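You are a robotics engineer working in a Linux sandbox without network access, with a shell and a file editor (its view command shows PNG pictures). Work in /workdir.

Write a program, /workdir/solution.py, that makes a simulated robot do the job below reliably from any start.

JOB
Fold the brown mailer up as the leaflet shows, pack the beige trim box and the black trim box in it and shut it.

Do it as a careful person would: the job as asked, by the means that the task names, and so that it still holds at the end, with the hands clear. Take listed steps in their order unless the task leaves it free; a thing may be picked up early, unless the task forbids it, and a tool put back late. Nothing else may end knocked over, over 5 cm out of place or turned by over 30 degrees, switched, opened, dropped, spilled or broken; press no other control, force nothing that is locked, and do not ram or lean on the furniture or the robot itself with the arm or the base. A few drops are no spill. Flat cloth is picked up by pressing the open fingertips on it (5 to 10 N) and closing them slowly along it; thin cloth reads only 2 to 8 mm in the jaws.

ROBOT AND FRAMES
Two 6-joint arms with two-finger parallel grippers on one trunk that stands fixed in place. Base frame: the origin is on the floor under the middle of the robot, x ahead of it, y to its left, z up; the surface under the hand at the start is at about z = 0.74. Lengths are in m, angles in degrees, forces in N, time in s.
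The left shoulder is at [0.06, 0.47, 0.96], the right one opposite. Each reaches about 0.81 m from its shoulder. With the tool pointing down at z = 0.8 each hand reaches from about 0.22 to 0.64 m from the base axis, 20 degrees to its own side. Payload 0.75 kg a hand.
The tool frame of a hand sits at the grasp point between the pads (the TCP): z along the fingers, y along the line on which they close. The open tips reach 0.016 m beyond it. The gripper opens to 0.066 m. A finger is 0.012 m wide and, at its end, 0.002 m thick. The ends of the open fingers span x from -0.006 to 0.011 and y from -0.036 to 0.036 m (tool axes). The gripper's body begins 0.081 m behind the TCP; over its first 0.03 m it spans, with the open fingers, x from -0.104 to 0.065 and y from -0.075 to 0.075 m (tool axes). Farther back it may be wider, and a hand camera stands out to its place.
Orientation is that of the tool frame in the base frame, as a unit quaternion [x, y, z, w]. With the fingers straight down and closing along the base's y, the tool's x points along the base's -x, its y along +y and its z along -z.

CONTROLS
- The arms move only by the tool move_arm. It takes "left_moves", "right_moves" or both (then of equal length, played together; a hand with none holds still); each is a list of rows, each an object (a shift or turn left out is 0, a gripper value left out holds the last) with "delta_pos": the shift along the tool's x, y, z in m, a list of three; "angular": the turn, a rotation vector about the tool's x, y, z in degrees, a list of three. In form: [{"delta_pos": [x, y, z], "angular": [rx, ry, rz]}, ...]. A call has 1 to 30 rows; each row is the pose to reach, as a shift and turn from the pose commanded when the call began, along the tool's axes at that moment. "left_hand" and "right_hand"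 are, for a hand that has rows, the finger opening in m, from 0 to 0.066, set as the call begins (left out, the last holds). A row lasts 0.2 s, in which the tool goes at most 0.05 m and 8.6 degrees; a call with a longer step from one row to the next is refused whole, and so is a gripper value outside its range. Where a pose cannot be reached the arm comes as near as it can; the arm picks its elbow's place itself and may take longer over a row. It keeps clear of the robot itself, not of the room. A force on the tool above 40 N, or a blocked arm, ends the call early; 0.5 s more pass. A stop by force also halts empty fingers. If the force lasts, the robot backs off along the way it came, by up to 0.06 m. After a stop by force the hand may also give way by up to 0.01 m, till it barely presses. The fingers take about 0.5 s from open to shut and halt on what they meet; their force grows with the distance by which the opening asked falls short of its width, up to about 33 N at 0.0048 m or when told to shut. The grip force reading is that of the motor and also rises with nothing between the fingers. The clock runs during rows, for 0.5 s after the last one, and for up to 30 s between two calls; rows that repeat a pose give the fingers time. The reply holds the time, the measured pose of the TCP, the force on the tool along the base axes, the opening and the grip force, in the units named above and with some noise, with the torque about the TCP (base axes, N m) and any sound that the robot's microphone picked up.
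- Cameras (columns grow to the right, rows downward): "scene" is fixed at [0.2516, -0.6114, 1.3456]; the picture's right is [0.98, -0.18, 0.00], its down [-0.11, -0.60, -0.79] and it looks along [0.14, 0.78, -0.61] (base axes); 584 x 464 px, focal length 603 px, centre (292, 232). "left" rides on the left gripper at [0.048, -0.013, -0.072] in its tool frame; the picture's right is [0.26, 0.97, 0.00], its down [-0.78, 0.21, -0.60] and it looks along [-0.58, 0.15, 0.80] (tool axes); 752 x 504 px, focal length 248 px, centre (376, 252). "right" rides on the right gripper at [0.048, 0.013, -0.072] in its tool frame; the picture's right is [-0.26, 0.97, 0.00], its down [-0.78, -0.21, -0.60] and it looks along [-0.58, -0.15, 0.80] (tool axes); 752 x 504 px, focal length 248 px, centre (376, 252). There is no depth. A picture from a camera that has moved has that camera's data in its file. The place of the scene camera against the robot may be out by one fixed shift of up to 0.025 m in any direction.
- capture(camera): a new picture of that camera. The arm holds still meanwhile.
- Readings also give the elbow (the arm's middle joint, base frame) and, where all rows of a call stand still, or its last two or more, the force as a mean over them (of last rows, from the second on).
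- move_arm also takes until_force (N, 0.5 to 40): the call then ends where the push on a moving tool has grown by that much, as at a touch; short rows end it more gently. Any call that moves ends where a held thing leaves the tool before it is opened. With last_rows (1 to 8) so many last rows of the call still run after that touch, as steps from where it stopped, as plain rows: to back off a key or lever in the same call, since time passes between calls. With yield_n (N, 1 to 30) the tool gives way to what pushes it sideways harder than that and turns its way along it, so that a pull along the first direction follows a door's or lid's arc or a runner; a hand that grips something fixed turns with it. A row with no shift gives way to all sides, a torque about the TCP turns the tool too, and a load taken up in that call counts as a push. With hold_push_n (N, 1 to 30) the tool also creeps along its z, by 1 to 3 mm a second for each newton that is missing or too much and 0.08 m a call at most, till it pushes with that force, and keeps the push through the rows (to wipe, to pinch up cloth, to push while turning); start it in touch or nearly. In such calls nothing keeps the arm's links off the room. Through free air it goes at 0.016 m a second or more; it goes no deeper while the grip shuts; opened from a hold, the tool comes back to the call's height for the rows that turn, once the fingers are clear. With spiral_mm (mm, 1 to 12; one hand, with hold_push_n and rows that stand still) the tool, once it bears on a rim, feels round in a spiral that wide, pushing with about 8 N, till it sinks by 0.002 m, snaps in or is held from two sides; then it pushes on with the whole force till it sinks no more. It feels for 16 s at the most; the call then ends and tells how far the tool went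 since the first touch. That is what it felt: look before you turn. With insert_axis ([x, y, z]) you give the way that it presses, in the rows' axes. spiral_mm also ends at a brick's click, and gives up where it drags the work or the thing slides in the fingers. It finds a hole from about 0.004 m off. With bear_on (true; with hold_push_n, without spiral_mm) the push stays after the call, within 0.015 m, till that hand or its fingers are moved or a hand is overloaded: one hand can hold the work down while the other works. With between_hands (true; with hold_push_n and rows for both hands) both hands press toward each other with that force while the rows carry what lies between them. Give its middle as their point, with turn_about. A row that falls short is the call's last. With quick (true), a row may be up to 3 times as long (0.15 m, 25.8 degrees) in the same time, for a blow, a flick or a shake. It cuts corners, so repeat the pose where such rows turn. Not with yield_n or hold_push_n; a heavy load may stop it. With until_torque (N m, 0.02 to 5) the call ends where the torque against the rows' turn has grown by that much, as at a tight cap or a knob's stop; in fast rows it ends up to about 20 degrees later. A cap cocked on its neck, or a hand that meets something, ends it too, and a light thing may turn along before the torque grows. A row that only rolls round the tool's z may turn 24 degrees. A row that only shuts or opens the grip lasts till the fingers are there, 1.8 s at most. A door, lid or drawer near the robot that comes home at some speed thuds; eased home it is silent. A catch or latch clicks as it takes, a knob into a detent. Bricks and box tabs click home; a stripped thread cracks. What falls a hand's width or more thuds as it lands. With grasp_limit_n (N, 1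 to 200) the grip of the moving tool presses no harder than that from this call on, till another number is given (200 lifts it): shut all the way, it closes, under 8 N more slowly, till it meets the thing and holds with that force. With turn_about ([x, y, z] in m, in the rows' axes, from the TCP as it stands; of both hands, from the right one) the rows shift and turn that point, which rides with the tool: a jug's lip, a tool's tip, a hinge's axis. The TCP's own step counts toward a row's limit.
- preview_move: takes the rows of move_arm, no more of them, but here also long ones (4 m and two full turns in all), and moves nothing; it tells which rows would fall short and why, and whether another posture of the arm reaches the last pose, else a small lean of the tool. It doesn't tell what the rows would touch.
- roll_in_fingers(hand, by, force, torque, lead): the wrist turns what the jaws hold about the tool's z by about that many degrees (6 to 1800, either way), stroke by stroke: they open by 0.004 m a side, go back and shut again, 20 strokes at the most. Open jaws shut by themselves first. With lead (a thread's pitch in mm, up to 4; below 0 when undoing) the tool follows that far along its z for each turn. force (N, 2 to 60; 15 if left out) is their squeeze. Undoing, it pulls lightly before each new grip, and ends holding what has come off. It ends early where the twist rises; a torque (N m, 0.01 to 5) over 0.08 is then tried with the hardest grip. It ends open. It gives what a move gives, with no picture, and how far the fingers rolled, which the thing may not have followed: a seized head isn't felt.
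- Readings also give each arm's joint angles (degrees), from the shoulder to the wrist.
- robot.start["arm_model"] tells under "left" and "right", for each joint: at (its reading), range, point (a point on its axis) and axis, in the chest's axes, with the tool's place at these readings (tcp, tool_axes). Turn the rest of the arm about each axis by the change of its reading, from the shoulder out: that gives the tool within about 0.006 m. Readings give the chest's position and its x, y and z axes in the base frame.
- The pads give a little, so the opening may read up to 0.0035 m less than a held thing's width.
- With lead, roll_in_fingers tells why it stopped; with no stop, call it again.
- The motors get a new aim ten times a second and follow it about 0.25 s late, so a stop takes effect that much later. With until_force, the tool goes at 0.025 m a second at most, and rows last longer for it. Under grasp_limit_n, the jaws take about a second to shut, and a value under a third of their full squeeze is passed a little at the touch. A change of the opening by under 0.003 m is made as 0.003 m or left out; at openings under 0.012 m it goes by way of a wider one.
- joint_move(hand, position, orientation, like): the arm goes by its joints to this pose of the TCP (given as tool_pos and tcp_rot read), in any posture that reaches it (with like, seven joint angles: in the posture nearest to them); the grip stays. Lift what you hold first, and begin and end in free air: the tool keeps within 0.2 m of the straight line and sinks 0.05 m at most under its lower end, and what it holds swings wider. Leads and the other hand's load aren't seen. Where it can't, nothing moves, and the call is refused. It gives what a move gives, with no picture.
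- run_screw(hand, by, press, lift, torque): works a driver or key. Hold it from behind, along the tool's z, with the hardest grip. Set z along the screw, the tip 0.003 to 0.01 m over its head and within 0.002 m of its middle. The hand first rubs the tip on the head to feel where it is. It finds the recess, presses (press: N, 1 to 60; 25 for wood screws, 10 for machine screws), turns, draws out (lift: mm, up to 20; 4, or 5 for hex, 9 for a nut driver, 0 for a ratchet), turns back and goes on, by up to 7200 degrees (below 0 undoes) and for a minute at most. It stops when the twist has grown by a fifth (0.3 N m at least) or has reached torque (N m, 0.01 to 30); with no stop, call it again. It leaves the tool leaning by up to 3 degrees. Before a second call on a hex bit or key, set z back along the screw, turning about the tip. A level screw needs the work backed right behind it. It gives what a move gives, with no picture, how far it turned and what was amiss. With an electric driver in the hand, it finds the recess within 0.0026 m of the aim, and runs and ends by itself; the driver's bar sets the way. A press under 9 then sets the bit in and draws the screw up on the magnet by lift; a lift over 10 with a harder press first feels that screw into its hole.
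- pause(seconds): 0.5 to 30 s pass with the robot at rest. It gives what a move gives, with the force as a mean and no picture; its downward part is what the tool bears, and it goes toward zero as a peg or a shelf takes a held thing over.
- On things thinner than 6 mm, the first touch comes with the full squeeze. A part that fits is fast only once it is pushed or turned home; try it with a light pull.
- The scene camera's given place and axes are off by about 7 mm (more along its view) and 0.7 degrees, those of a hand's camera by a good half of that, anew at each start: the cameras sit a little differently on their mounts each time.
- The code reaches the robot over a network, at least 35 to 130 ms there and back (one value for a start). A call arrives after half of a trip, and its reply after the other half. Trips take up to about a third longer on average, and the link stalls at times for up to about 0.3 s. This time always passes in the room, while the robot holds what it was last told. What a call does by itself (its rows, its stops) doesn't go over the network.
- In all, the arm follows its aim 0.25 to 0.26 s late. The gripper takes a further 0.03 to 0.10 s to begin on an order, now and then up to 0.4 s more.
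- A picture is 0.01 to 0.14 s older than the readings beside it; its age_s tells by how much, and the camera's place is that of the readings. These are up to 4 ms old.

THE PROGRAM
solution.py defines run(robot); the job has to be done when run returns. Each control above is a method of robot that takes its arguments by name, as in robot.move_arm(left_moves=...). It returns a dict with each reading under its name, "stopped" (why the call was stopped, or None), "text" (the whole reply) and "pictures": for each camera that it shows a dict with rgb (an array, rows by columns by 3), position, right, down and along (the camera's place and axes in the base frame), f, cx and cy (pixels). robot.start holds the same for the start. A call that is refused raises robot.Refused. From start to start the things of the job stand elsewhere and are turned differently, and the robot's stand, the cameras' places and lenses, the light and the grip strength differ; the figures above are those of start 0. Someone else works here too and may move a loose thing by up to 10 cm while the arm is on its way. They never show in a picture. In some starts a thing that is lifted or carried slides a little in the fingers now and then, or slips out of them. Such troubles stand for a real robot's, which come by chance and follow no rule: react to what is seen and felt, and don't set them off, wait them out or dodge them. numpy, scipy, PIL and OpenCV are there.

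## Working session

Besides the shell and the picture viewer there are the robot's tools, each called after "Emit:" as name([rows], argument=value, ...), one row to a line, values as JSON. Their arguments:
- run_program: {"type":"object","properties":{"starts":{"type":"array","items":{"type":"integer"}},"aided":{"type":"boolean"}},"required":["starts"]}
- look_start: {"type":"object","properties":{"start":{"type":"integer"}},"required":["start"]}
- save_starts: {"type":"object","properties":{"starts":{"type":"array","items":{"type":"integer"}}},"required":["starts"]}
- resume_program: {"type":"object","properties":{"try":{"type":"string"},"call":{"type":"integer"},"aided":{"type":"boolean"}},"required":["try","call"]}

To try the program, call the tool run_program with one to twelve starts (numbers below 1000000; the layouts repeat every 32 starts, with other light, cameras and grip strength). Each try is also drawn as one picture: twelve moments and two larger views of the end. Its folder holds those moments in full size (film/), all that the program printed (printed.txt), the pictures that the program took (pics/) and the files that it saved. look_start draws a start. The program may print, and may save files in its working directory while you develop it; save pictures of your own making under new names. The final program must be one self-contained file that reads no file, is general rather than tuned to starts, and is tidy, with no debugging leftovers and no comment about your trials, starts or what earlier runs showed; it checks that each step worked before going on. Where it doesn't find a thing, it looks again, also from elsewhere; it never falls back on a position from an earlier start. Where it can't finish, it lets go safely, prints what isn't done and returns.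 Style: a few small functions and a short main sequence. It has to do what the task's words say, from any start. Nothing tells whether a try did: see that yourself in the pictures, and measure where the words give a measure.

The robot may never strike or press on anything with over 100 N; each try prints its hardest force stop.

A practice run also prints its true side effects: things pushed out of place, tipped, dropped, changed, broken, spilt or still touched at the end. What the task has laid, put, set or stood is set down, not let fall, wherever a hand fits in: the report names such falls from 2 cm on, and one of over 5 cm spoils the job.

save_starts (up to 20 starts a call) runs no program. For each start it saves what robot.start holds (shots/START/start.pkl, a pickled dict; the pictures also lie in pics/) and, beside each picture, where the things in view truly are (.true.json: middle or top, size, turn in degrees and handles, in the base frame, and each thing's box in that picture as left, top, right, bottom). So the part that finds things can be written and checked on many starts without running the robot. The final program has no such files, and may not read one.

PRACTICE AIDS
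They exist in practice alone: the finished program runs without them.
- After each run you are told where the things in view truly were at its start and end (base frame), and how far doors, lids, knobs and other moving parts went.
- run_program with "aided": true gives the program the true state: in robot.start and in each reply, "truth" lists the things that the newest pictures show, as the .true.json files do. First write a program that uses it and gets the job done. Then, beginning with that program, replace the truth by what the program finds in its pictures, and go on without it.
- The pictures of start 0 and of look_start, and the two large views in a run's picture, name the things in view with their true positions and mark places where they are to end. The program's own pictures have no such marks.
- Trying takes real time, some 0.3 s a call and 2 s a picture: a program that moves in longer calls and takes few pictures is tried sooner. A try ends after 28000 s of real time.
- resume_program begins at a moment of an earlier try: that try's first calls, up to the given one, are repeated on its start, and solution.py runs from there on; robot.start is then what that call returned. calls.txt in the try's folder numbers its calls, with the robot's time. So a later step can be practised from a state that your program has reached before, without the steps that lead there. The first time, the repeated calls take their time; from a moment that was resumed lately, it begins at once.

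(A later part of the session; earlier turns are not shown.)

Emit:
run_program(starts=[0,1,25,17], aided=true)

```text
start 0: the program ran to its end; ended at 473 s after 233 calls; force stops 1, the hardest at 40 N; side effects: ml box is still touched; ml box front is still touched; picture: runs/105_start0/film.png
truly, at the start (base frame, m): brown mailer middle [0.292, 0.108, 0.741], turned -54.0 degrees; trim box middle [0.363, -0.187, 0.75], turned 141.0 degrees; brown mailer inside top [0.296, 0.111, 0.743], turned -54.0 degrees; trim box middle [0.513, -0.157, 0.75], turned -22.0 degrees; brown mailer lid middle [0.429, 0.209, 0.741], turned to -0.0 degrees (shut 90.0, open 0.0); brown mailer back wall middle [0.361, 0.159, 0.741], turned to -0.0 degrees (shut 90.0, open 0.0); brown mailer left lid wing middle [0.37, 0.289, 0.741], turned to 0.0 degrees (shut 90.0, open 0.0); brown mailer tuck flap middle [0.493, 0.256, 0.741], turned to -0.0 degrees (shut 90.0, open 0.0); brown mailer right lid wing middle [0.488, 0.128, 0.741], turned to 0.0 degrees (shut 90.0, open 0.0); brown mailer left back ear middle [0.296, 0.246, 0.741], turned to 0.0 degrees (shut 90.0, open 0.0); brown mailer right back ear middle [0.425, 0.07, 0.741], turned to 0.0 degrees (shut 90.0, open 0.0); brown mailer left outer wall middle [0.221, 0.205, 0.741], turned to -0.0 degrees (shut 90.0, open 0.0); brown mailer right outer wall middle [0.363, 0.012, 0.741], turned to -0.0 degrees (shut 90.0, open 0.0); brown mailer left wall top middle [0.201, 0.233, 0.741], turned to 0.0 degrees (shut 90.0, open 0.0); brown mailer right front ear middle [0.289, -0.029, 0.741], turned to -0.0 degrees (shut 90.0, open 0.0); brown mailer right inner wall middle [0.404, -0.044, 0.741],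 turned to 0.0 degrees (shut 90.0, open 0.0)
truly, at the end (base frame, m): brown mailer middle [0.368, 0.052, 0.741], turned -92.0 degrees; trim box middle [0.289, -0.279, 0.75], turned -89.0 degrees; brown mailer inside top [0.372, 0.052, 0.743], turned -92.0 degrees; trim box middle [0.364, -0.273, 0.75], turned -90.0 degrees; brown mailer front wall middle [0.339, 0.053, 0.761], turned to 142.2 degrees (shut 90.0, open 0.0); brown mailer back wall middle [0.448, 0.049, 0.76], turned to 34.9 degrees (shut 90.0, open 0.0); brown mailer right outer wall middle [0.364, -0.068, 0.742], turned to 0.5 degrees (shut 90.0, open 0.0); brown mailer right back ear middle [0.443, -0.059, 0.759], turned to 0.0 degrees (shut 90.0, open 0.0); brown mailer right front ear middle [0.331, -0.055, 0.765], turned to -16.5 degrees (shut 90.0, open 0.0); brown mailer left front ear middle [0.337, 0.161, 0.766], turned to -17.6 degrees (shut 90.0, open 0.0); brown mailer right wall top middle [0.363, -0.103, 0.742], turned to 0.9 degrees (shut 90.0, open 0.0); brown mailer left outer wall middle [0.372, 0.172, 0.742], turned to 0.3 degrees (shut 90.0, open 0.0); brown mailer left back ear middle [0.445, 0.157, 0.766], turned to 21.4 degrees (shut 90.0, open 0.0); brown mailer right inner wall middle [0.362, -0.136, 0.751], turned to 14.3 degrees (shut 90.0, open 0.0); brown mailer lid middle [0.517, 0.047, 0.807], turned to -0.6 degrees (shut 90.0, open 0.0); brown mailer right lid wing middle [0.514, -0.053, 0.807], turned to 0.0 degrees (shut 90.0, open 0.0)
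truly, parts that move: brown mailer lid turns from 90 (shut) to 0 (open) degrees: -0 at the start, -3.7 to 0.2 on the way, -0.6 at the end; brown mailer back wall turns from 90 (shut) to 0 (open) degrees: -0 at the start, -0 to 81.1 on the way, 34.9 at the end; brown mailer left lid wing turns from 90 (shut) to 0 (open) degrees: 0 at the start, 0 to 0.1 on the way, 0.1 at the end; brown mailer tuck flap turns from 90 (shut) to 0 (open) degrees: -0 at the start, -0.8 to -0 on the way, -0.8 at the end; brown mailer right lid wing turns from 90 (shut) to 0 (open) degrees: 0 at the start, 0 to 0 on the way, 0 at the end; brown mailer left back ear turns from 90 (shut) to 0 (open) degrees: 0 at the start, 0 to 45.6 on the way, 21.4 at the end; brown mailer right back ear turns from 90 (shut) to 0 (open) degrees: 0 at the start, 0 to 0 on the way, 0 at the end; brown mailer left outer wall turns from 90 (shut) to 0 (open) degrees: -0 at the start, -0.1 to 0.3 on the way, 0.3 at the end

start 1: the program ran to its end; ended at 93 s after 47 calls; force stops 0; side effects: none; picture: runs/105_start1/film.png
truly, at the start (base frame, m): brown mailer middle [0.408, 0.197, 0.741], turned -64.0 degrees; trim box middle [0.273, -0.027, 0.75], turned 86.0 degrees; brown mailer inside top [0.412, 0.199, 0.743], turned -64.0 degrees; trim box middle [0.45, -0.159, 0.75], turned 84.0 degrees; brown mailer left back ear middle [0.436, 0.331, 0.741], turned to 0.0 degrees (shut 90.0, open 0.0); brown mailer left lid wing middle [0.517, 0.361, 0.741], turned to 0.0 degrees (shut 90.0, open 0.0); brown mailer right front ear middle [0.379, 0.062, 0.741], turned to -0.0 degrees (shut 90.0, open 0.0); brown mailer left wall top middle [0.341, 0.336, 0.741], turned to 0.0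 degrees (shut 90.0, open 0.0); brown mailer left outer wall middle [0.356, 0.305, 0.741], turned to -0.0 degrees (shut 90.0, open 0.0); brown mailer left inner wall middle [0.326, 0.367, 0.741], turned to 0.0 degrees (shut 90.0, open 0.0); brown mailer right inner wall middle [0.49, 0.026, 0.741], turned to 0.0 degrees (shut 90.0, open 0.0); brown mailer right wall top middle [0.475, 0.057, 0.741], turned to 0.0 degrees (shut 90.0, open 0.0); brown mailer back wall middle [0.485, 0.234, 0.741], turned to -0.0 degrees (shut 90.0, open 0.0); brown mailer right outer wall middle [0.46, 0.089, 0.741], turned to -0.0 degrees (shut 90.0, open 0.0); brown mailer lid middle [0.561, 0.27, 0.741], turned to -0.0 degrees (shut 90.0, open 0.0); brown mailer front wall middle [0.331, 0.16, 0.741], turned to 0.0 degrees (shut 90.0, open 0.0)
truly, at the end (base frame, m): brown mailer middle [0.408, 0.197, 0.741], turned -64.0 degrees; trim box middle [0.273, -0.027, 0.75], turned 86.0 degrees; brown mailer inside top [0.412, 0.199, 0.743], turned -64.0 degrees; trim box middle [0.45, -0.159, 0.75], turned 84.0 degrees; brown mailer left inner wall middle [0.326, 0.367, 0.741], turned to 0.0 degrees (shut 90.0, open 0.0); brown mailer left wall top middle [0.341, 0.336, 0.741], turned to 0.0 degrees (shut 90.0, open 0.0); brown mailer left outer wall middle [0.356, 0.305, 0.741], turned to -0.0 degrees (shut 90.0, open 0.0); brown mailer right front ear middle [0.379, 0.062, 0.741], turned to -0.0 degrees (shut 90.0, open 0.0); brown mailer left front ear middle [0.285, 0.258, 0.741], turned to -0.0 degrees (shut 90.0, open 0.0); brown mailer left back ear middle [0.436, 0.331, 0.741], turned to 0.0 degrees (shut 90.0, open 0.0); brown mailer front wall middle [0.331, 0.16, 0.741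], turned to 0.0 degrees (shut 90.0, open 0.0); brown mailer right wall top middle [0.475, 0.057, 0.741], turned to 0.0 degrees (shut 90.0, open 0.0); brown mailer right inner wall middle [0.49, 0.026, 0.741], turned to 0.0 degrees (shut 90.0, open 0.0); brown mailer right outer wall middle [0.46, 0.089, 0.741], turned to -0.0 degrees (shut 90.0, open 0.0); leather swatch middle [0.273, 0.64, 0.758], turned -90.0 degrees; brown mailer left lid wing middle [0.517, 0.361, 0.741], turned to 0.0 degrees (shut 90.0, open 0.0)
truly, parts that move: brown mailer left back ear turns from 90 (shut) to 0 (open) degrees: 0 at the start, 0 to 0 on the way, 0 at the end; brown mailer left lid wing turns from 90 (shut) to 0 (open) degrees: 0 at the start, 0 to 0 on the way, 0 at the end; brown mailer right front ear turns from 90 (shut) to 0 (open) degrees: -0 at the start, -0 to -0 on the way, -0 at the end; brown mailer left wall top turns from 90 (shut) to 0 (open) degrees: 0 at the start, 0 to 0 on the way, 0 at the end; brown mailer left outer wall turns from 90 (shut) to 0 (open) degrees: -0 at the start, -0 to -0 on the way, -0 at the end; brown mailer left inner wall turns from 90 (shut) to 0 (open) degrees: 0 at the start, 0 to 0 on the way, 0 at the end; brown mailer right inner wall turns from 90 (shut) to 0 (open) degrees: 0 at the start, 0 to 0 on the way, 0 at the end; brown mailer right wall top turns from 90 (shut) to 0 (open) degrees: 0 at the start, 0 to 0 on the way, 0 at the end

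start 25: the program ran to its end; ended at 488 s after 253 calls; force stops 1, the hardest at 40 N; side effects: ml box is still touched; ml box left front ear is still touched; picture: runs/105_start25/film.png
truly, at the start (base frame, m): brown mailer middle [0.309, 0.178, 0.741], turned -60.0 degrees; trim box middle [0.505, -0.064, 0.75], turned -11.0 degrees; brown mailer inside top [0.312, 0.18, 0.743], turned -60.0 degrees; trim box middle [0.612, -0.094, 0.75], turned 131.0 degrees; brown mailer left lid wing middle [0.406, 0.349, 0.741], turned to 0.0 degrees (shut 90.0, open 0.0); brown mailer lid middle [0.456, 0.262, 0.741], turned to -0.0 degrees (shut 90.0, open 0.0); brown mailer left back ear middle [0.328, 0.314, 0.741], turned to 0.0 degrees (shut 90.0, open 0.0); brown mailer back wall middle [0.383, 0.22, 0.741], turned to -0.0 degrees (shut 90.0, open 0.0); brown mailer tuck flap middle [0.525, 0.302, 0.741], turned to -0.0 degrees (shut 90.0, open 0.0); brown mailer right lid wing middle [0.506, 0.175, 0.741], turned to 0.0 degrees (shut 90.0, open 0.0); brown mailer left outer wall middle [0.249, 0.282, 0.741], turned to -0.0 degrees (shut 90.0, open 0.0); brown mailer left wall top middle [0.232, 0.312, 0.741], turned to 0.0 degrees (shut 90.0, open 0.0); brown mailer right back ear middle [0.436, 0.125, 0.741], turned to 0.0 degrees (shut 90.0, open 0.0); brown mailer left inner wall middle [0.215, 0.342, 0.741], turned to 0.0 degrees (shut 90.0, open 0.0); medium strap bundle middle [0.64, -0.54, 0.978], turned -2.0 degrees; brown mailer right outer wall middle [0.368, 0.074, 0.741], turned to -0.0 degrees (shut 90.0, open 0.0)
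truly, at the end (base frame, m): brown mailer middle [0.367, 0.096, 0.741], turned -88.0 degrees; trim box middle [0.285, -0.222, 0.75], turned -90.0 degrees; brown mailer inside top [0.371, 0.096, 0.743], turned -88.0 degrees; trim box middle [0.358, -0.223, 0.75], turned 89.0 degrees; brown mailer front wall middle [0.289, 0.093, 0.762], turned to 40.7 degrees (shut 90.0, open 0.0); brown mailer left front ear middle [0.294, 0.198, 0.771], turned to 31.3 degrees (shut 90.0, open 0.0); brown mailer back wall middle [0.446, 0.098, 0.761], turned to 37.7 degrees (shut 90.0, open 0.0); brown mailer right outer wall middle [0.371, -0.024, 0.742], turned to 0.1 degrees (shut 90.0, open 0.0); brown mailer right back ear middle [0.448, -0.01, 0.76], turned to 0.1 degrees (shut 90.0, open 0.0); brown mailer right wall top middle [0.372, -0.059, 0.742], turned to -0.0 degrees (shut 90.0, open 0.0); brown mailer right front ear middle [0.293, -0.016, 0.761], turned to 0.0 degrees (shut 90.0, open 0.0); brown mailer left outer wall middle [0.363, 0.216, 0.742], turned to 0.0 degrees (shut 90.0, open 0.0); brown mailer right inner wall middle [0.373, -0.092, 0.749], turned to 14.5 degrees (shut 90.0, open 0.0); brown mailer lid middle [0.512, 0.1, 0.811], turned to -1.0 degrees (shut 90.0, open 0.0); brown mailer right lid wing middle [0.516, 0.0, 0.811], turned to 0.0 degrees (shut 90.0, open 0.0); brown mailer left wall top middle [0.361, 0.25, 0.742], turned to 0.8 degrees (shut 90.0, open 0.0)
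truly, parts that move: brown mailer left lid wing turns from 90 (shut) to 0 (open) degrees: 0 at the start, 0 to 0.6 on the way, 0.6 at the end; brown mailer lid turns from 90 (shut) to 0 (open) degrees: -0 at the start, -1.2 to -0 on the way, -1 at the end; brown mailer left back ear turns from 90 (shut) to 0 (open) degrees: 0 at the start, 0 to 48 on the way, 22.8 at the end; brown mailer back wall turns from 90 (shut) to 0 (open) degrees: -0 at the start, -0 to 87.4 on the way, 37.7 at the end; brown mailer tuck flap turns from 90 (shut) to 0 (open) degrees: -0 at the start, -0 to -0 on the way, 0 at the end; brown mailer right lid wing turns from 90 (shut) to 0 (open) degrees: 0 at the start, 0 to 0 on the way, 0 at the end; brown mailer left outer wall turns from 90 (shut) to 0 (open) degrees: -0 at the start, -0.1 to 0.1 on the way, 0 at the end; brown mailer left wall top turns from 90 (shut) to 0 (open) degrees: 0 at the start, 0 to 1.1 on the way, 0.8 at the end

start 17: the program ran to its end; ended at 763 s after 347 calls; force stops 1, the hardest at 40 N; side effects: ml box front is still touched; ml box left inner is still touched; picture: runs/105_start17/film.png
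truly, at the start (base frame, m): brown mailer middle [0.256, 0.09, 0.741], turned -75.0 degrees; trim box middle [0.272, -0.228, 0.75], turned 147.0 degrees; brown mailer inside top [0.26, 0.091, 0.743], turned -75.0 degrees; trim box middle [0.516, -0.139, 0.75], turned -110.0 degrees; brown mailer right inner wall middle [0.304, -0.093, 0.741], turned to 0.0 degrees (shut 90.0, open 0.0); brown mailer right wall top middle [0.295, -0.06, 0.741], turned to 0.0 degrees (shut 90.0, open 0.0); brown mailer back wall middle [0.339, 0.111, 0.741], turned to -0.0 degrees (shut 90.0, open 0.0); brown mailer right outer wall middle [0.286, -0.026, 0.741], turned to -0.0 degrees (shut 90.0, open 0.0); brown mailer lid middle [0.42, 0.133, 0.741], turned to -0.0 degrees (shut 90.0, open 0.0); brown mailer right back ear middle [0.365, 0.006, 0.741], turned to 0.0 degrees (shut 90.0, open 0.0); brown mailer right lid wing middle [0.446, 0.036, 0.741], turned to 0.0 degrees (shut 90.0, open 0.0); brown mailer left back ear middle [0.31, 0.216, 0.741], turned to 0.0 degrees (shut 90.0, open 0.0); brown mailer right front ear middle [0.202, -0.036, 0.741], turned to -0.0 degrees (shut 90.0, open 0.0); brown mailer left lid wing middle [0.395, 0.23, 0.741], turned to 0.0 degrees (shut 90.0, open 0.0); brown mailer left outer wall middle [0.226, 0.206, 0.741], turned to -0.0 degrees (shut 90.0, open 0.0); brown mailer tuck flap middle [0.498, 0.153, 0.741], turned to -0.0 degrees (shut 90.0, open 0.0)
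truly, at the end (base frame, m): brown mailer middle [0.358, 0.041, 0.741], turned -91.0 degrees; trim box middle [0.285, -0.327, 0.75], turned -90.0 degrees; brown mailer inside top [0.362, 0.041, 0.743], turned -91.0 degrees; trim box middle [0.357, -0.324, 0.75], turned -92.0 degrees; brown mailer left wall top middle [0.36, 0.125, 0.805], turned to 77.5 degrees (shut 90.0, open 0.0); brown mailer left outer wall middle [0.36, 0.129, 0.773], turned to 90.5 degrees (shut 90.0, open 0.0); brown mailer front wall middle [0.304, 0.042, 0.773], turned to 88.5 degrees (shut 90.0, open 0.0); brown mailer left inner wall middle [0.359, 0.091, 0.802], turned to 19.6 degrees (shut 90.0, open 0.0); brown mailer right front ear middle [0.326, -0.041, 0.772], turned to 95.7 degrees (shut 90.0, open 0.0); brown mailer left back ear middle [0.392, 0.123, 0.773], turned to 94.9 degrees (shut 90.0, open 0.0); brown mailer left front ear middle [0.329, 0.124, 0.772], turned to 95.8 degrees (shut 90.0, open 0.0); brown mailer left lid wing middle [0.418, 0.14, 0.857], turned to 0.8 degrees (shut 90.0, open 0.0); brown mailer right back ear middle [0.388, -0.043, 0.773], turned to 92.6 degrees (shut 90.0, open 0.0); brown mailer right outer wall middle [0.356, -0.079, 0.742], turned to 0.3 degrees (shut 90.0, open 0.0); brown mailer lid middle [0.417, 0.04, 0.857], turned to 0.8 degrees (shut 90.0, open 0.0); brown mailer back wall middle [0.414, 0.04, 0.773], turned to 87.6 degrees (shut 90.0, open 0.0)
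truly, parts that move: brown mailer right inner wall turns from 90 (shut) to 0 (open) degrees: 0 at the start, 0 to 35.8 on the way, 13.9 at the end; brown mailer right wall top turns from 90 (shut) to 0 (open) degrees: 0 at the start, -0.3 to 1.4 on the way, 0.8 at the end; brown mailer back wall turns from 90 (shut) to 0 (open) degrees: -0 at the start, -0 to 149.9 on the way, 87.6 at the end; brown mailer right outer wall turns from 90 (shut) to 0 (open) degrees: -0 at the start, -0.1 to 1.8 on the way, 0.3 at the end; brown mailer lid turns from 90 (shut) to 0 (open) degrees: -0 at the start, -1.9 to 9.1 on the way, 0.8 at the end; brown mailer right back ear turns from 90 (shut) to 0 (open) degrees: 0 at the start, -34.1 to 160.5 on the way, 92.6 at the end; brown mailer right lid wing turns from 90 (shut) to 0 (open) degrees: 0 at the start, 0 to 0 on the way, 0 at the end; brown mailer left back ear turns from 90 (shut) to 0 (open) degrees: 0 at the start, -34.4 to 163.8 on the way, 94.9 at the end
```

```bash
cd /workdir; for d in runs/105*; do echo $d; grep -E "^==|MISSED|plan|boxes|calib|edge|stopped" $d/out.txt | cut -c1-200; tail -3 $d/printed.txt; done
```

```text
runs/105_start0
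.11 travel<calibrate l (43 52 188) e(-2 2 -2) 
.14 travel<calibrate l (-16 -18 153) e(0 1 -1) 
.17 travel<calibrate l (24 139 149) e(-1 2 -1) 
.20 travel<calibrate l (-99 88 115) e(0 -1 0) 
.21 travel<calibrate l (-106 89 112) e(-1 -1 0) 
.24 travel<calibrate l (-84 112 114) e(2 0 2) 
.27 travel<calibrate l (1 87 159) e(0 -2 0) 
.30 travel<calibrate l (-20 23 161) e(-1 0 0) 
.33 travel<calibrate l (-66 18 133) e(0 0 -1) 
.34 travel<calibrate l (-79 49 129) e(0 0 0) 
.37 travel<calibrate l (-35 94 106) e(0 -1 0) 
.40 travel<calibrate l (38 43 130) e(0 -1 0) 
.43 travel<calibrate l (-28 22 126) e(1 1 0) 
.49 travel<calibrate r (45 50 187) e(0 -1 -3) 
.52 travel<calibrate r (-19 -19 155) e(-3 -1 1) 
.55 travel<calibrate r (136 41 146) e(3 -1 -5) 
.58 travel<calibrate r (79 -57 136) e(1 2 1) 
.59 travel<calibrate r (102 -93 112) e(1 0 1) 
.62 travel<calibrate r (121 -71 112) e(0 0 1) 
.65 travel<calibrate r (90 12 160) e(2 0 0) 
.68 travel<calibrate r (23 -17 161) e(-2 0 -1) 
.71 travel<calibrate r (36 -61 131) e(-1 0 -1) 
.72 travel<calibrate r (57 -72 130) e(-1 0 1) 
.75 travel<calibrate r (100 -24 107) e(1 0 0) 
.76 travel<calibrate r (100 -23 107) e(0 0 1) 
.79 travel<calibrate r (38 43 130) e(0 -1 0) 
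.82 travel<calibrate r (25 -24 126) e(0 2 0) 
calibration [12, 12] p90 2.2 gauge (2.3 0.0 -0.2) (1.1 0.2 -0.1 -2.7 -1.4 -0.8 -2.3 -3.6 12.1) (-1.6 0.0 -0.1 2.4 2.2 -1.0 -0.2 -2.7 -4.6)
edge -330
== 87 calibrated x=292 y=108 yaw=-54
#94 boxes (363 -187 750 141 0) (513 -157 750 -22 0)
#94 plan 20 (365 -187 51) 13 0
#97 boxes (363 -187 750 141 0) (513 -157 750 -22 0)
#115 boxes (289 -279 750 -89 0) (513 -157 750 -22 0)
#115 plan 18 (515 -157 -112) 13 0
#119 boxes (289 -279 750 -89 0) (513 -157 750 -22 0)
#136 boxes (289 -279 750 -89 0) (364 -273 750 -90 0)
== 141 <lambda> x=292 y=108 yaw=-54
== 158 drag(array([350.,  60., -90.]),) x=356 y=59 yaw=-90
== 202 <lambda> x=360 y=56 yaw=-90 bearL=20 innerR=14 innerL=18 fearL=22
== 220 lift_back x=361 y=58 yaw=-90 back=36 bearL=22 innerR=14 innerL=18 fearL=22
#231 fold_front<do l (-20 -22 28) e(0 -7 5) F(0 1 2) stopped in row 20 (right hand): the force on the tool passed its limit at 40 N (the readings are from after the stop); the commanded pose is now th
MISSED Missed('stopped in row 20 (right hand): the force on the tool passed its limit at 40 N (the readings are from after the stop); the commanded pose is now the measured one')
== 233 end x=368 y=52 yaw=-92 back=35 bearL=21 fearR=-16 innerR=14 innerL=18 fearL=-18 front=142
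runs/105_start1
.11 travel<calibrate l (2 5 188) e(-1 0 -2) 
.14 travel<calibrate l (-41 -75 153) e(1 0 -1) 
.17 travel<calibrate l (-36 86 151) e(-2 1 0) 
.20 travel<calibrate l (-151 12 111) e(1 0 0) 
.23 travel<calibrate l (-137 36 112) e(0 -1 0) 
.26 travel<calibrate l (-49 33 158) e(-1 -1 -1) 
.29 travel<calibrate l (-53 -35 161) e(0 1 -1) 
.32 travel<calibrate l (-102 -40 130) e(0 0 1) 
.33 travel<calibrate l (-118 -22 129) e(-1 1 0) 
.36 travel<calibrate l (-84 33 108) e(1 1 1) 
.39 travel<calibrate l (-2 -4 130) e(0 -1 0) 
.42 travel<calibrate l (-64 -39 124) e(-1 0 -1) 
MISSED Missed('the right hand cannot reach')
== 47 end x=408 y=197 yaw=-64
runs/105_start17
.11 travel<calibrate l (30 103 187) e(0 -4 -3) 
.14 travel<calibrate l (5 18 154) e(0 0 0) 
.17 travel<calibrate l (-26 178 151) e(-1 2 1) 
.20 travel<calibrate l (-114 80 116) e(0 1 0) 
.21 travel<calibrate l (-122 77 112) e(0 0 1) 
.24 travel<calibrate l (-113 105 112) e(0 0 0) 
.27 travel<calibrate l (-27 121 158) e(-1 -2 -1) 
.30 travel<calibrate l (-16 52 161) e(-1 -2 -1) 
.33 travel<calibrate l (-51 27 134) e(1 0 -1) 
.34 travel<calibrate l (-80 53 129) e(0 1 0) 
.37 travel<calibrate l (-61 112 107) e(1 0 0) 
.40 travel<calibrate l (26 95 129) e(-1 -2 -1) 
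.43 travel<calibrate l (-23 49 124) e(1 0 -1) 
.49 travel<calibrate r (32 106 185) e(2 -1 -5) 
.52 travel<calibrate r (4 16 152) e(-1 -2 -2) 
.55 travel<calibrate r (117 139 147) e(3 2 -3) 
.58 travel<calibrate r (100 28 145) e(0 2 4) 
.59 travel<calibrate r (143 3 113) e(-1 2 2) 
.62 travel<calibrate r (151 31 114) e(-1 0 2) 
.65 travel<calibrate r (88 92 159) e(1 2 0) 
.68 travel<calibrate r (42 36 161) e(1 -2 -1) 
.71 travel<calibrate r (75 1 133) e(-2 1 1) 
.72 travel<calibrate r (94 2 130) e(-2 0 1) 
.75 travel<calibrate r (112 64 108) e(0 1 1) 
.76 travel<calibrate r (112 64 108) e(0 1 1) 
.79 travel<calibrate r (29 98 131) e(2 1 1) 
.82 travel<calibrate r (46 29 126) e(0 0 0) 
calibration [11, 9] p90 2.3 gauge (0.4 1.1 -0.2) (-1.5 0.2 -0.1 2.6 1.0 -3.4 3.4 -1.6 1.7) (-1.1 -0.4 0.3 4.0 -0.3 -1.0 -0.1 4.8 -3.2)
edge -380
== 87 calibrated x=256 y=90 yaw=-75
#94 boxes (272 -228 750 147 0) (516 -139 750 -110 0)
#94 plan 23 (272 -227 57) 13 0
#97 boxes (272 -228 750 147 0) (516 -139 750 -110 0)
#116 boxes (285 -327 750 -90 0) (516 -139 750 -110 0)
#116 plan 19 (516 -138 -200) 13 10
#119 boxes (285 -327 750 -90 0) (516 -139 750 -110 0)
#139 boxes (285 -327 750 -90 0) (357 -324 750 -92 0)
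== 144 <lambda> x=256 y=90 yaw=-75
== 161 drag(array([350.,  60., -90.]),) x=348 y=55 yaw=-89
== 204 <lambda> x=354 y=51 yaw=-88 innerR=14 bearL=20 innerL=17 fearL=20
== 225 lift_back x=355 y=50 yaw=-89 innerR=14 back=38 bearL=22 innerL=17 fearL=20
== 246 fold_front x=363 y=45 yaw=-90 innerR=14 back=37 bearL=21 fearR=-18 innerL=17 fearL=-14 front=88
== 264 fold_back x=363 y=46 yaw=-90 innerR=14 back=89 bearR=-16 bearL=-11 fearR=-18 innerL=17 fearL=-14 front=85
== 288 right ears x=359 y=47 yaw=-90 innerR=14 back=70 bearR=93 bearL=-11 fearR=96 innerL=17 fearL=-14 front=87
== 321 left ears x=356 y=46 yaw=-89 innerR=14 back=66 bearR=93 bearL=95 fearR=96 innerL=17 fearL=96 front=88
== 329 stood x=356 y=46 yaw=-89 innerR=14 back=89 bearR=93 bearL=95 fearR=96 innerL=17 fearL=96 front=88
#345 roll_side l (-96 17 56) e(-7 22 24) F(1 1 3) g27.7 stopped in row 3 (left hand): the force on the tool passed its limit at 40 N (the readings are from after the stop); the commanded pose is now t
MISSED Missed('stopped in row 3 (left hand): the force on the tool passed its limit at 40 N (the readings are from after the stop); the commanded pose is now the measured one')
== 347 end x=358 y=41 yaw=-91 innerR=14 back=88 bearR=93 bearL=95 fearR=96 outerL=90 innerL=20 topL=78 fearL=96 front=88
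runs/105_start25
.12 travel<calibrate l (31 56 187) e(-2 -1 -3) 
.15 travel<calibrate l (-13 -23 153) e(0 0 -1) 
.18 travel<calibrate l (-3 138 150) e(1 1 0) 
.21 travel<calibrate l (-121 64 111) e(1 0 0) 
.24 travel<calibrate l (-106 91 112) e(1 1 0) 
.27 travel<calibrate l (-20 86 160) e(-2 0 0) 
.30 travel<calibrate l (-25 16 162) e(0 -1 0) 
.33 travel<calibrate l (-76 10 130) e(0 0 0) 
.34 travel<calibrate l (-89 30 129) e(-1 0 0) 
.37 travel<calibrate l (-55 85 107) e(0 1 0) 
.40 travel<calibrate l (27 50 131) e(0 2 1) 
.43 travel<calibrate l (-34 13 126) e(0 0 0) 
.49 travel<calibrate r (32 55 187) e(0 -2 -3) 
.52 travel<calibrate r (-16 -24 155) e(-3 -1 1) 
.55 travel<calibrate r (126 69 150) e(5 2 -1) 
.58 travel<calibrate r (116 -71 112) e(-2 1 0) 
.59 travel<calibrate r (116 -71 112) e(-2 1 0) 
.62 travel<calibrate r (132 -46 112) e(-1 0 0) 
.65 travel<calibrate r (84 28 159) e(2 0 0) 
.68 travel<calibrate r (26 -13 161) e(-1 0 -1) 
.71 travel<calibrate r (51 -52 133) e(0 -1 0) 
.72 travel<calibrate r (71 -61 128) e(-1 -1 -1) 
.75 travel<calibrate r (102 -5 107) e(1 -1 0) 
.78 travel<calibrate r (29 48 130) e(1 0 0) 
.81 travel<calibrate r (29 -24 122) e(0 -2 -3) 
calibration [12, 12] p90 2.2 gauge (4.6 -0.1 -0.5) (0.9 0.4 -0.4 -2.9 -1.2 2.3 -2.2 0.8 2.8) (0.0 -0.1 -0.2 -0.7 0.0 2.4 3.9 1.9 -7.5)
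edge -280
== 86 calibrated x=309 y=178 yaw=-60
#93 boxes (505 -64 750 -11 0) (612 -94 750 131 0)
#93 plan 25 (510 -64 -101) 13 0
#97 boxes (505 -64 750 -11 0) (612 -94 750 131 0)
#117 boxes (285 -222 750 -90 0) (612 -94 750 131 0)
#117 plan -100 (617 -94 41) 13 0
#131 boxes (285 -222 750 -90 0) (543 -109 750 131 0)
#131 plan 22 (548 -109 221) 13 10
#135 boxes (285 -222 750 -90 0) (543 -109 750 131 0)
#152 boxes (285 -222 750 -90 0) (358 -223 750 89 0)
== 157 <lambda> x=309 y=178 yaw=-60
== 176 drag(array([350., 100., -90.]),) x=352 y=101 yaw=-89
== 219 <lambda> x=359 y=99 yaw=-88 bearL=22 innerL=18 innerR=14 fearL=21
== 238 lift_back x=360 y=101 yaw=-89 bearL=23 back=39 innerL=18 innerR=14 fearL=21
#251 fold_front<do l (-50 -101 7) e(-30 -7 -13) F(3 3 -7) stopped in row 4 (right hand): the force on the tool passed its limit at 40 N (the readings are from after the stop); the commanded pose is no
MISSED Missed('stopped in row 4 (right hand): the force on the tool passed its limit at 40 N (the readings are from after the stop); the commanded pose is now the measured one')
== 253 end x=367 y=96 yaw=-88 bearL=23 back=38 innerL=18 front=41 innerR=14 fearL=31
```

```bash
cd /workdir; ls; ls src runs | tail -40; wc -l src/*.py
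```

```text
__pycache__
cal006.pkl
dev
dry.py
fm.pkl
lib.py
mk.sh
mont.py
o.sh
old
opt.py
pics
plot.py
rs.sh
runs
shots
solution.py
src
start0
t1.py
t10.py
t2.py
t3.py
t4.py
t5.py
t6.py
t7.py
t8.py
t9.py
085_start30
086_start30
087_start30
088_start30
089_start30
090_start30
091_start30
092_start30
093_start30
094_start30
095_start30
096_start30
097_start30
098_start30
099_start30
100_start30
101_start30
102_start30
103_start30
104_start30
105_start0
105_start1
105_start17
105_start25

src:
_state.py
a_geometry.py
b_sight.py
c_arms.py
d_job.py
dbg.py
e_steps.py
f_boxes.py
g_lid.py
x1.py
x2.py
x_cal.py
x_cal2.py
x_srv.py
    1 src/_state.py
  184 src/a_geometry.py
  179 src/b_sight.py
  256 src/c_arms.py
  129 src/d_job.py
  139 src/dbg.py
  240 src/e_steps.py
  166 src/f_boxes.py
  102 src/g_lid.py
   25 src/x1.py
    2 src/x2.py
   21 src/x_cal.py
   23 src/x_cal2.py
   12 src/x_srv.py
 1479 total
```

```bash
cd /workdir/src; cat a_geometry.py b_sight.py
```

```text
"""Folds the brown mailer, packs the two trim boxes in it and shuts it.

Lengths are in mm, angles in degrees and forces in N. The mailer's frame has its
origin on the table under the middle of the base, u to the right, v towards the
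lid and w up. A frame is a 4 x 4 matrix.
"""
import re
from collections import namedtuple
from contextlib import suppress

import cv2
import numpy as np
from scipy.ndimage import map_coordinates
from scipy.optimize import differential_evolution, least_squares
from scipy.spatial.transform import Rotation

TABLE = 740.0
CARD = 2.6
HANDS = ("left", "right")
SIDE = {"left": -1, "right": 1}
OTHER = {"left": "right", "right": "left"}


class Missed(Exception):
    """A try at a step went wrong; it may be tried again."""


class Stuck(Exception):
    """The job cannot be finished."""


# ---------------------------------------------------------------- geometry

def cos(angle):
    return np.cos(np.radians(angle))


def sin(angle):
    return np.sin(np.radians(angle))


def turn(x=0, y=0, z=0):
    """The rotation matrix of a rotation vector."""
    return cv2.Rodrigues(np.radians([x, y, z]))[0]


def turn_of(axes):
    """The rotation vector of a rotation matrix."""
    return Rotation.from_matrix(axes).as_rotvec(degrees=True)


def frame(origin=(0, 0, 0), axes=np.eye(3)):
    result = np.eye(4)
    result[:3, :3], result[:3, 3] = axes, origin
    return result


def nudge(twist):
    """The frame of a small shift and turn."""
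    return frame(twist[:3], turn(*twist[3:]))


def part_way(a, b, share):
    """The frame that lies this share of the way from one to another."""
    step = np.linalg.inv(a) @ b
    return a @ nudge(np.concatenate([step[:3, 3], turn_of(step[:3, :3])]) * share)


def on_table(x, y, yaw):
    return frame((x, y, TABLE), turn(z=yaw))


def place(where, points):
    return np.asarray(points, float) @ where[:3, :3].T + where[:3, 3]


def unit(vectors):
    return vectors / (np.linalg.norm(vectors, axis=-1, keepdims=True) + 1e-9)


# ---------------------------------------------------------------- the arms' kinematics

UPPER_ARM, FOREARM, HAND = np.array([59.55, 0, 300]), 300.0, 199.7


def shoulder(hand):
    return np.array([60.0, -470 * SIDE[hand], 960])


def chain(hand, joints):
    """The tool's frame, and a point on and the direction of each joint's axis."""
    s = SIDE[hand]
    swing = turn(z=s * joints[0])
    upper = swing @ turn(y=joints[1])
    fore = upper @ turn(y=joints[2])
    twist = fore @ turn(z=s * joints[3])
    bend = twist @ turn(y=joints[4])
    elbow = shoulder(hand) + upper @ UPPER_ARM
    wrist = elbow + fore[:, 2] * FOREARM
    tool = frame(wrist + bend[:, 2] * HAND, bend @ turn(z=s * joints[5]))
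    points = [shoulder(hand)] * 2 + [elbow] + [wrist] * 3
    axes = [(0, 0, s), swing[:, 1], swing[:, 1], s * fore[:, 2], twist[:, 1], s * bend[:, 2]]
    return tool, np.array(points), np.array(axes)


def joints_for(hand, tool):
    """The joint angles that give this tool frame, or None if it is out of reach."""
    s, upper = SIDE[hand], np.linalg.norm(UPPER_ARM)
    x, y, z = wrist = place(tool, (0, 0, -HAND)) - shoulder(hand)
    span = np.linalg.norm(wrist)
    if span >= upper + FOREARM:
        return None
    crank = np.arctan2(UPPER_ARM[0], UPPER_ARM[2])
    at_shoulder = np.arccos((upper ** 2 + span ** 2 - FOREARM ** 2) / (2 * upper * span))
    at_elbow = np.arccos((upper ** 2 + FOREARM ** 2 - span ** 2) / (2 * upper * FOREARM))
    q1, q2, q3 = np.degrees([np.arctan2(y, x), np.arctan2(np.hypot(x, y), z) - at_shoulder - crank,
                             np.pi - at_elbow + crank])
    m = (turn(z=q1) @ turn(y=q2 + q3)).T @ tool[:3, :3]
    q4, q5, q6 = np.degrees([np.arctan2(m[1, 2], m[0, 2]), np.arccos(min(m[2, 2], 1)), np.arctan2(m[2, 1], -m[2, 0])])
    return np.array([s * q1, q2, q3, s * q4, q5, s * q6])


# ---------------------------------------------------------------- the mailer

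Panel = namedtuple("Panel", "parent outward crease outline")


def die_cut():
    """The panels of the flat blank; each hangs on its parent by a crease at that distance along outward."""
    def across(half):
        return half + [(-u, v) for u, v in half[::-1]]

    def along(half):
        return half + [(u, -v) for u, v in half[::-1]]

    tuck = [(72.5, 221.7), (72.5, 257), (70.8, 265.3), (66, 272.4), (58.5, 277.3), (50, 279)]
    front = [(85, -54.1), (85, -116.5), (9.5, -116.5), (8.2, -111.7), (4.7, -108.3)]
    wing = [(77, 215), (130, 196), (130, 165), (122.5, 152.5), (112, 140.5), (101, 130), (89, 122.5), (77, 119)]
    ear = [(85, 115), (108, 114), (133.5, 99.5), (133.5, 61), (130, 57), (85, 57)]
    inner = [(158, 51.5), (217.5, 48), (217.5, 39), (221, 37), (221, 20), (217.5, 18)]
    panels = {"base": Panel(None, None, 0, across([(88.2, 54.1), (88.2, -54.1)])),
              "front": Panel("base", (0, -1), 54.1, across(front)),
              "back": Panel("base", (0, 1), 54.1, across([(85, 117.1), (85, 54.1)])),
              "lid": Panel("back", (0, 1), 117.1, across([(77, 221.7), (77, 117.1)])),
              "tuck": Panel("lid", (0, 1), 221.7, across(tuck))}
    for side, s in SIDE.items():
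        for name, parent, crease, outline in (
                ("wing", "lid", 77, wing), ("back ear", "back", 85, ear),
                ("front ear", "front", 85, [(u, -v) for u, v in ear]),
                ("outer", "base", 88.2, along([(88.2, 55), (151.3, 55)])),
                ("top", f"{side} outer", 151.3, along([(151.3, 51.5), (158, 51.5)])),
                ("inner", f"{side} top", 158, along(inner))):
            panels[f"{side} {name}"] = Panel(parent, (s, 0), crease, [(s * u, v) for u, v in outline])
    return panels


PANELS = die_cut()


def folded(angles):
    """Each panel's frame in the mailer's frame, with the creases at these angles."""
    frames = {"base": np.eye(4)}
    for name, panel in list(PANELS.items())[1:]:
        (u, v), angle = panel.outward, angles.get(name, 0)
        hinge, axes = np.array([u * panel.crease, v * panel.crease, CARD / 2]), turn(v * angle, -u * angle)
        frames[name] = frames[panel.parent] @ frame(hinge - axes @ hinge, axes)
    return frames


def rim_of(outline, spacing=4):
    """Points along an outline, and the way along it at each, so that the inside lies to the left."""
    corners = np.array(outline, np.float32)
    if cv2.contourArea(corners, oriented=True) < 0:
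        corners = corners[::-1]
    points, ways = [], []
    for a, b in zip(corners, np.roll(corners, -1, axis=0)):
        count = int(np.linalg.norm(b - a) / spacing)
        points += [(*(a + (b - a) * (i + 0.5) / count), CARD / 2) for i in range(count)]
        ways += [(*unit(b - a), 0)] * count
    return np.array(points), np.array(ways)


RIMS = {name: rim_of(panel.outline) for name, panel in PANELS.items()}
FACES = {name: np.array([[(u, v, w) for u, v in panel.outline] for w in (0, CARD)]) for name, panel in PANELS.items()}


# ---------------------------------------------------------------- seeing

CREASES = list(PANELS)[1:]
STATE = ["x", "y", "yaw"] + CREASES


def carriers(name):
    """The creases that move a panel."""
    return [] if name == "base" else [name] + carriers(PANELS[name].parent)


MOVED_BY = np.vstack([[[c in carriers(name) for c in CREASES]] * len(RIMS[name][0]) for name in PANELS])


def camera_of(picture):
    axes = np.column_stack([picture["right"], picture["down"], picture["along"]])
    return frame(np.array(picture["position"]) * 1000, Rotation.from_matrix(axes).as_matrix())


class View:
    """A picture sorted into card, clear ground and pixels that tell nothing."""

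    def __init__(self, picture, camera):
        self.camera, self.focal = camera, picture["f"]
        self.middle = np.array([picture["cx"], picture["cy"]]) - 0.5
        red, green, blue = cv2.split(cv2.GaussianBlur(picture["rgb"].astype(np.float32), (0, 0), 0.7) + 4)
        self.warmth, self.light, tint = red - green, green, np.log(red / green)
        self.card = (tint > 0.07) & (blue < 0.85 * green) & (green > 25)
        self.table = (tint < -0.04) & (blue < 0.97 * green) & (green > 30)
        self.clear = self.table | (~self.card & (green > 125))
        self.vote = cv2.resize(self.card.astype(np.float32) - self.clear, None, fx=0.5, fy=0.5,
                               interpolation=cv2.INTER_AREA)

    def project(self, points, camera):
        local = (points - camera[:3, 3]) @ camera[:3, :3]
        return local[..., :2] * self.focal / np.maximum(local[..., 2:], 15) + self.middle

    def cover(self, faces, camera, scale=1.0):
        """The mask of the pixels that these flat faces cover."""
        mask = np.zeros((int(self.card.shape[0] * scale), int(self.card.shape[1] * scale)), np.uint8)
        corners = (((self.project(np.vstack(faces), camera) + 0.5) * scale - 0.5) * 8).astype(np.int32)
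        for polygon in np.split(corners, np.cumsum([len(face) for face in faces[:-1]])):
            cv2.fillPoly(mask, [polygon], 1, shift=3)
        return mask

    def overlap(self, faces, camera, vote):
        mask = self.cover(faces, camera, 0.5)
        return cv2.mean(vote, mask)[0] * cv2.countNonZero(mask)


def sample(image, pixels, order=1):
    return map_coordinates(image, [pixels[..., 1], pixels[..., 0]], order=order, mode="constant")


def panel_frames(state):
    base = on_table(*state[:3])
    return {name: base @ where for name, where in folded(dict(zip(CREASES, state[3:]))).items()}


class Match:
    """Fits the mailer's place and creases, and each camera's small error, to some views.

    The unknowns are the entries of STATE followed by a twist for each camera.
    """

    def __init__(self, views, guess, spread, slack):
        self.views = views
        self.guess = np.concatenate([[guess[name] for name in STATE], np.zeros(6 * len(views))])
        self.spread = np.concatenate([[spread.get(name, 0.01) for name in STATE], np.tile(slack, len(views))])
        self.best = self.guess.copy()
        self.share, self.count, self.weight = 0.0, 0, None

    def camera(self, i, values):
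        return self.views[i].camera @ nudge(values[len(STATE) + 6 * i:][:6])

    def state(self):
        return dict(zip(STATE, self.best))

    def cost(self, values):
        faces = [place(where, FACES[name].mean(0)) for name, where in panel_frames(values).items()]
        overlap = sum(view.overlap(faces, self.camera(i, values), view.vote) for i, view in enumerate(self.views))
        return 8 * np.sum(((values - self.guess) / self.spread) ** 2) - overlap

    def scan(self):
        """Tries each unsure unknown over its range, in ever finer steps."""
        for scale in (0.4, 0.2, 0.1):
            for i in np.flatnonzero(self.spread > 1.6):
                tries = self.best + np.outer(np.arange(-6, 7) * scale, np.eye(len(self.best))[i] * self.spread[i])
                self.best = min(tries, key=self.cost)
        return self

    def search(self):
        """Searches all the unsure unknowns together."""
        free = np.flatnonzero(self.spread > 1.6)

        def full(some):
            values = self.guess.copy()
            values[free] += some * self.spread[free]
            return values

        found = differential_evolution(lambda some: self.cost(full(some)), [(-2.5, 2.5)] * len(free),
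                                       maxiter=35, popsize=12, tol=0.002, polish=False, seed=0)
        self.best = full(found.x)
        return self

    def outline(self, i, frames):
        """The points of the outline in view i: place, pixel, outward normal and the creases that move them."""
        view, camera = self.views[i], self.camera(i, self.best)
        points = np.vstack([place(frames[name], RIMS[name][0]) for name in PANELS])
        ways = np.vstack([RIMS[name][1] @ frames[name][:3, :3].T for name in PANELS])
        ups = np.vstack([np.tile(frames[name][:3, 2], (len(RIMS[name][0]), 1)) for name in PANELS])
        pixels = view.project(points, camera)
        along = unit(view.project(points + ways, camera) - pixels)
        normals = np.column_stack([along[:, 1], -along[:, 0]])

        def outwards(directions):
            return np.sign(np.sum((view.project(points + directions, camera) - pixels) * normals, axis=1))[:, None]

        normals = normals * outwards(np.cross(ways, ups))
        points = points + ups * outwards(ups) * CARD / 2
        pixels = view.project(points, camera)
        mask = view.cover([face for name in PANELS for face in place(frames[name], FACES[name])], camera)
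        free = np.all([sample(1 - mask, pixels + d * normals, 0) for d in (2, 4)], axis=0)
        free &= (points - camera[:3, 3]) @ camera[:3, 2] > 40
        return points[free], pixels[free], normals[free], MOVED_BY[free]

    def edges(self, view, pixels, normals, reach):
        """How far along each normal the card ends, whether it was found and whether it could be told."""
        steps = np.arange(-reach - 3, reach + 3.1, 0.5)
        lines = pixels[:, None] + steps[:, None] * normals[:, None]
        warmth = sample(view.warmth, lines)
        card, clear = sample(view.card, lines, 0), sample(view.clear, lines, 0)
        fall = warmth[:, 4:-8] - warmth[:, 8:-4]
        score = fall * card[:, :-12] * clear[:, 12:] * np.exp(-0.5 * (steps[6:-6] / reach) ** 2)
        rows, k = np.arange(len(pixels)), np.clip(score.argmax(axis=1), 1, score.shape[1] - 2)
        before, peak, after = fall[rows, k - 1], fall[rows, k], fall[rows, k + 1]
        fine = np.clip(0.5 * (before - after) / np.minimum(before - 2 * peak + after, -1e-6), -1, 1)
        known = card | clear
        return steps[6:-6][k] + fine / 2, score.max(axis=1) > 4, known[:, 0] & known[:, -1]

    def slopes(self, i, frames, points, normals, moved):
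        """By how many pixels each outline point moves outwards for a unit of each unknown."""
        camera = self.camera(i, self.best)
        local = (points - camera[:3, 3]) @ camera[:3, :3]
        pull = np.column_stack([normals, -np.sum(normals * local[:, :2], axis=1) / local[:, 2]])
        pull = (pull * self.views[i].focal / local[:, 2:]) @ camera[:3, :3].T

        def moment(origin):
            return np.radians(np.cross(points - origin, pull))

        result = np.zeros((len(points), len(self.best)))
        result[:, :2], result[:, 2] = pull[:, :2], moment(frames["base"][:3, 3])[:, 2]
        for j, name in enumerate(CREASES):
            (u, v), crease = PANELS[name].outward, PANELS[name].crease
            axis = frames[name][:3, :3] @ (v, -u, 0)
            result[:, 3 + j] = moved[:, j] * (moment(place(frames[name], (u * crease, v * crease, CARD / 2))) @ axis)
        first = len(STATE) + 6 * i
        result[:, first:first + 6] = -np.hstack([pull @ camera[:3, :3], moment(camera[:3, 3]) @ camera[:3, :3]])
        return result

    def refine(self, reaches=(20, 12, 12, 7, 7, 4, 4, 3, 3)):
        """Draws the outline onto the card's edges; share is then the part of it that lies on one."""
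        for reach in reaches:
            frames, weight = panel_frames(self.best), np.diag(self.spread ** -2.0)
            drift, hits, told = weight @ (self.guess - self.best), 0, 0
            for i, view in enumerate(self.views):
                points, pixels, normals, moved = self.outline(i, frames)
                if not len(points):
                    continue
                gaps, found, known = self.edges(view, pixels, normals, reach)
                slopes, scale = self.slopes(i, frames, points, normals, moved), max(0.6, reach / 4)
                trust = found / (4 * (scale ** 2 + gaps ** 2))
                weight, drift = weight + slopes.T @ (slopes * trust[:, None]), drift + slopes.T @ (trust * gaps)
                hits, told = hits + np.sum(found & (abs(gaps) < 2)), told + np.sum(found | known)
            self.best = self.best + np.linalg.solve(weight, drift)
            self.share, self.count, self.weight = hits / max(told, 1), hits, weight
        return self
```

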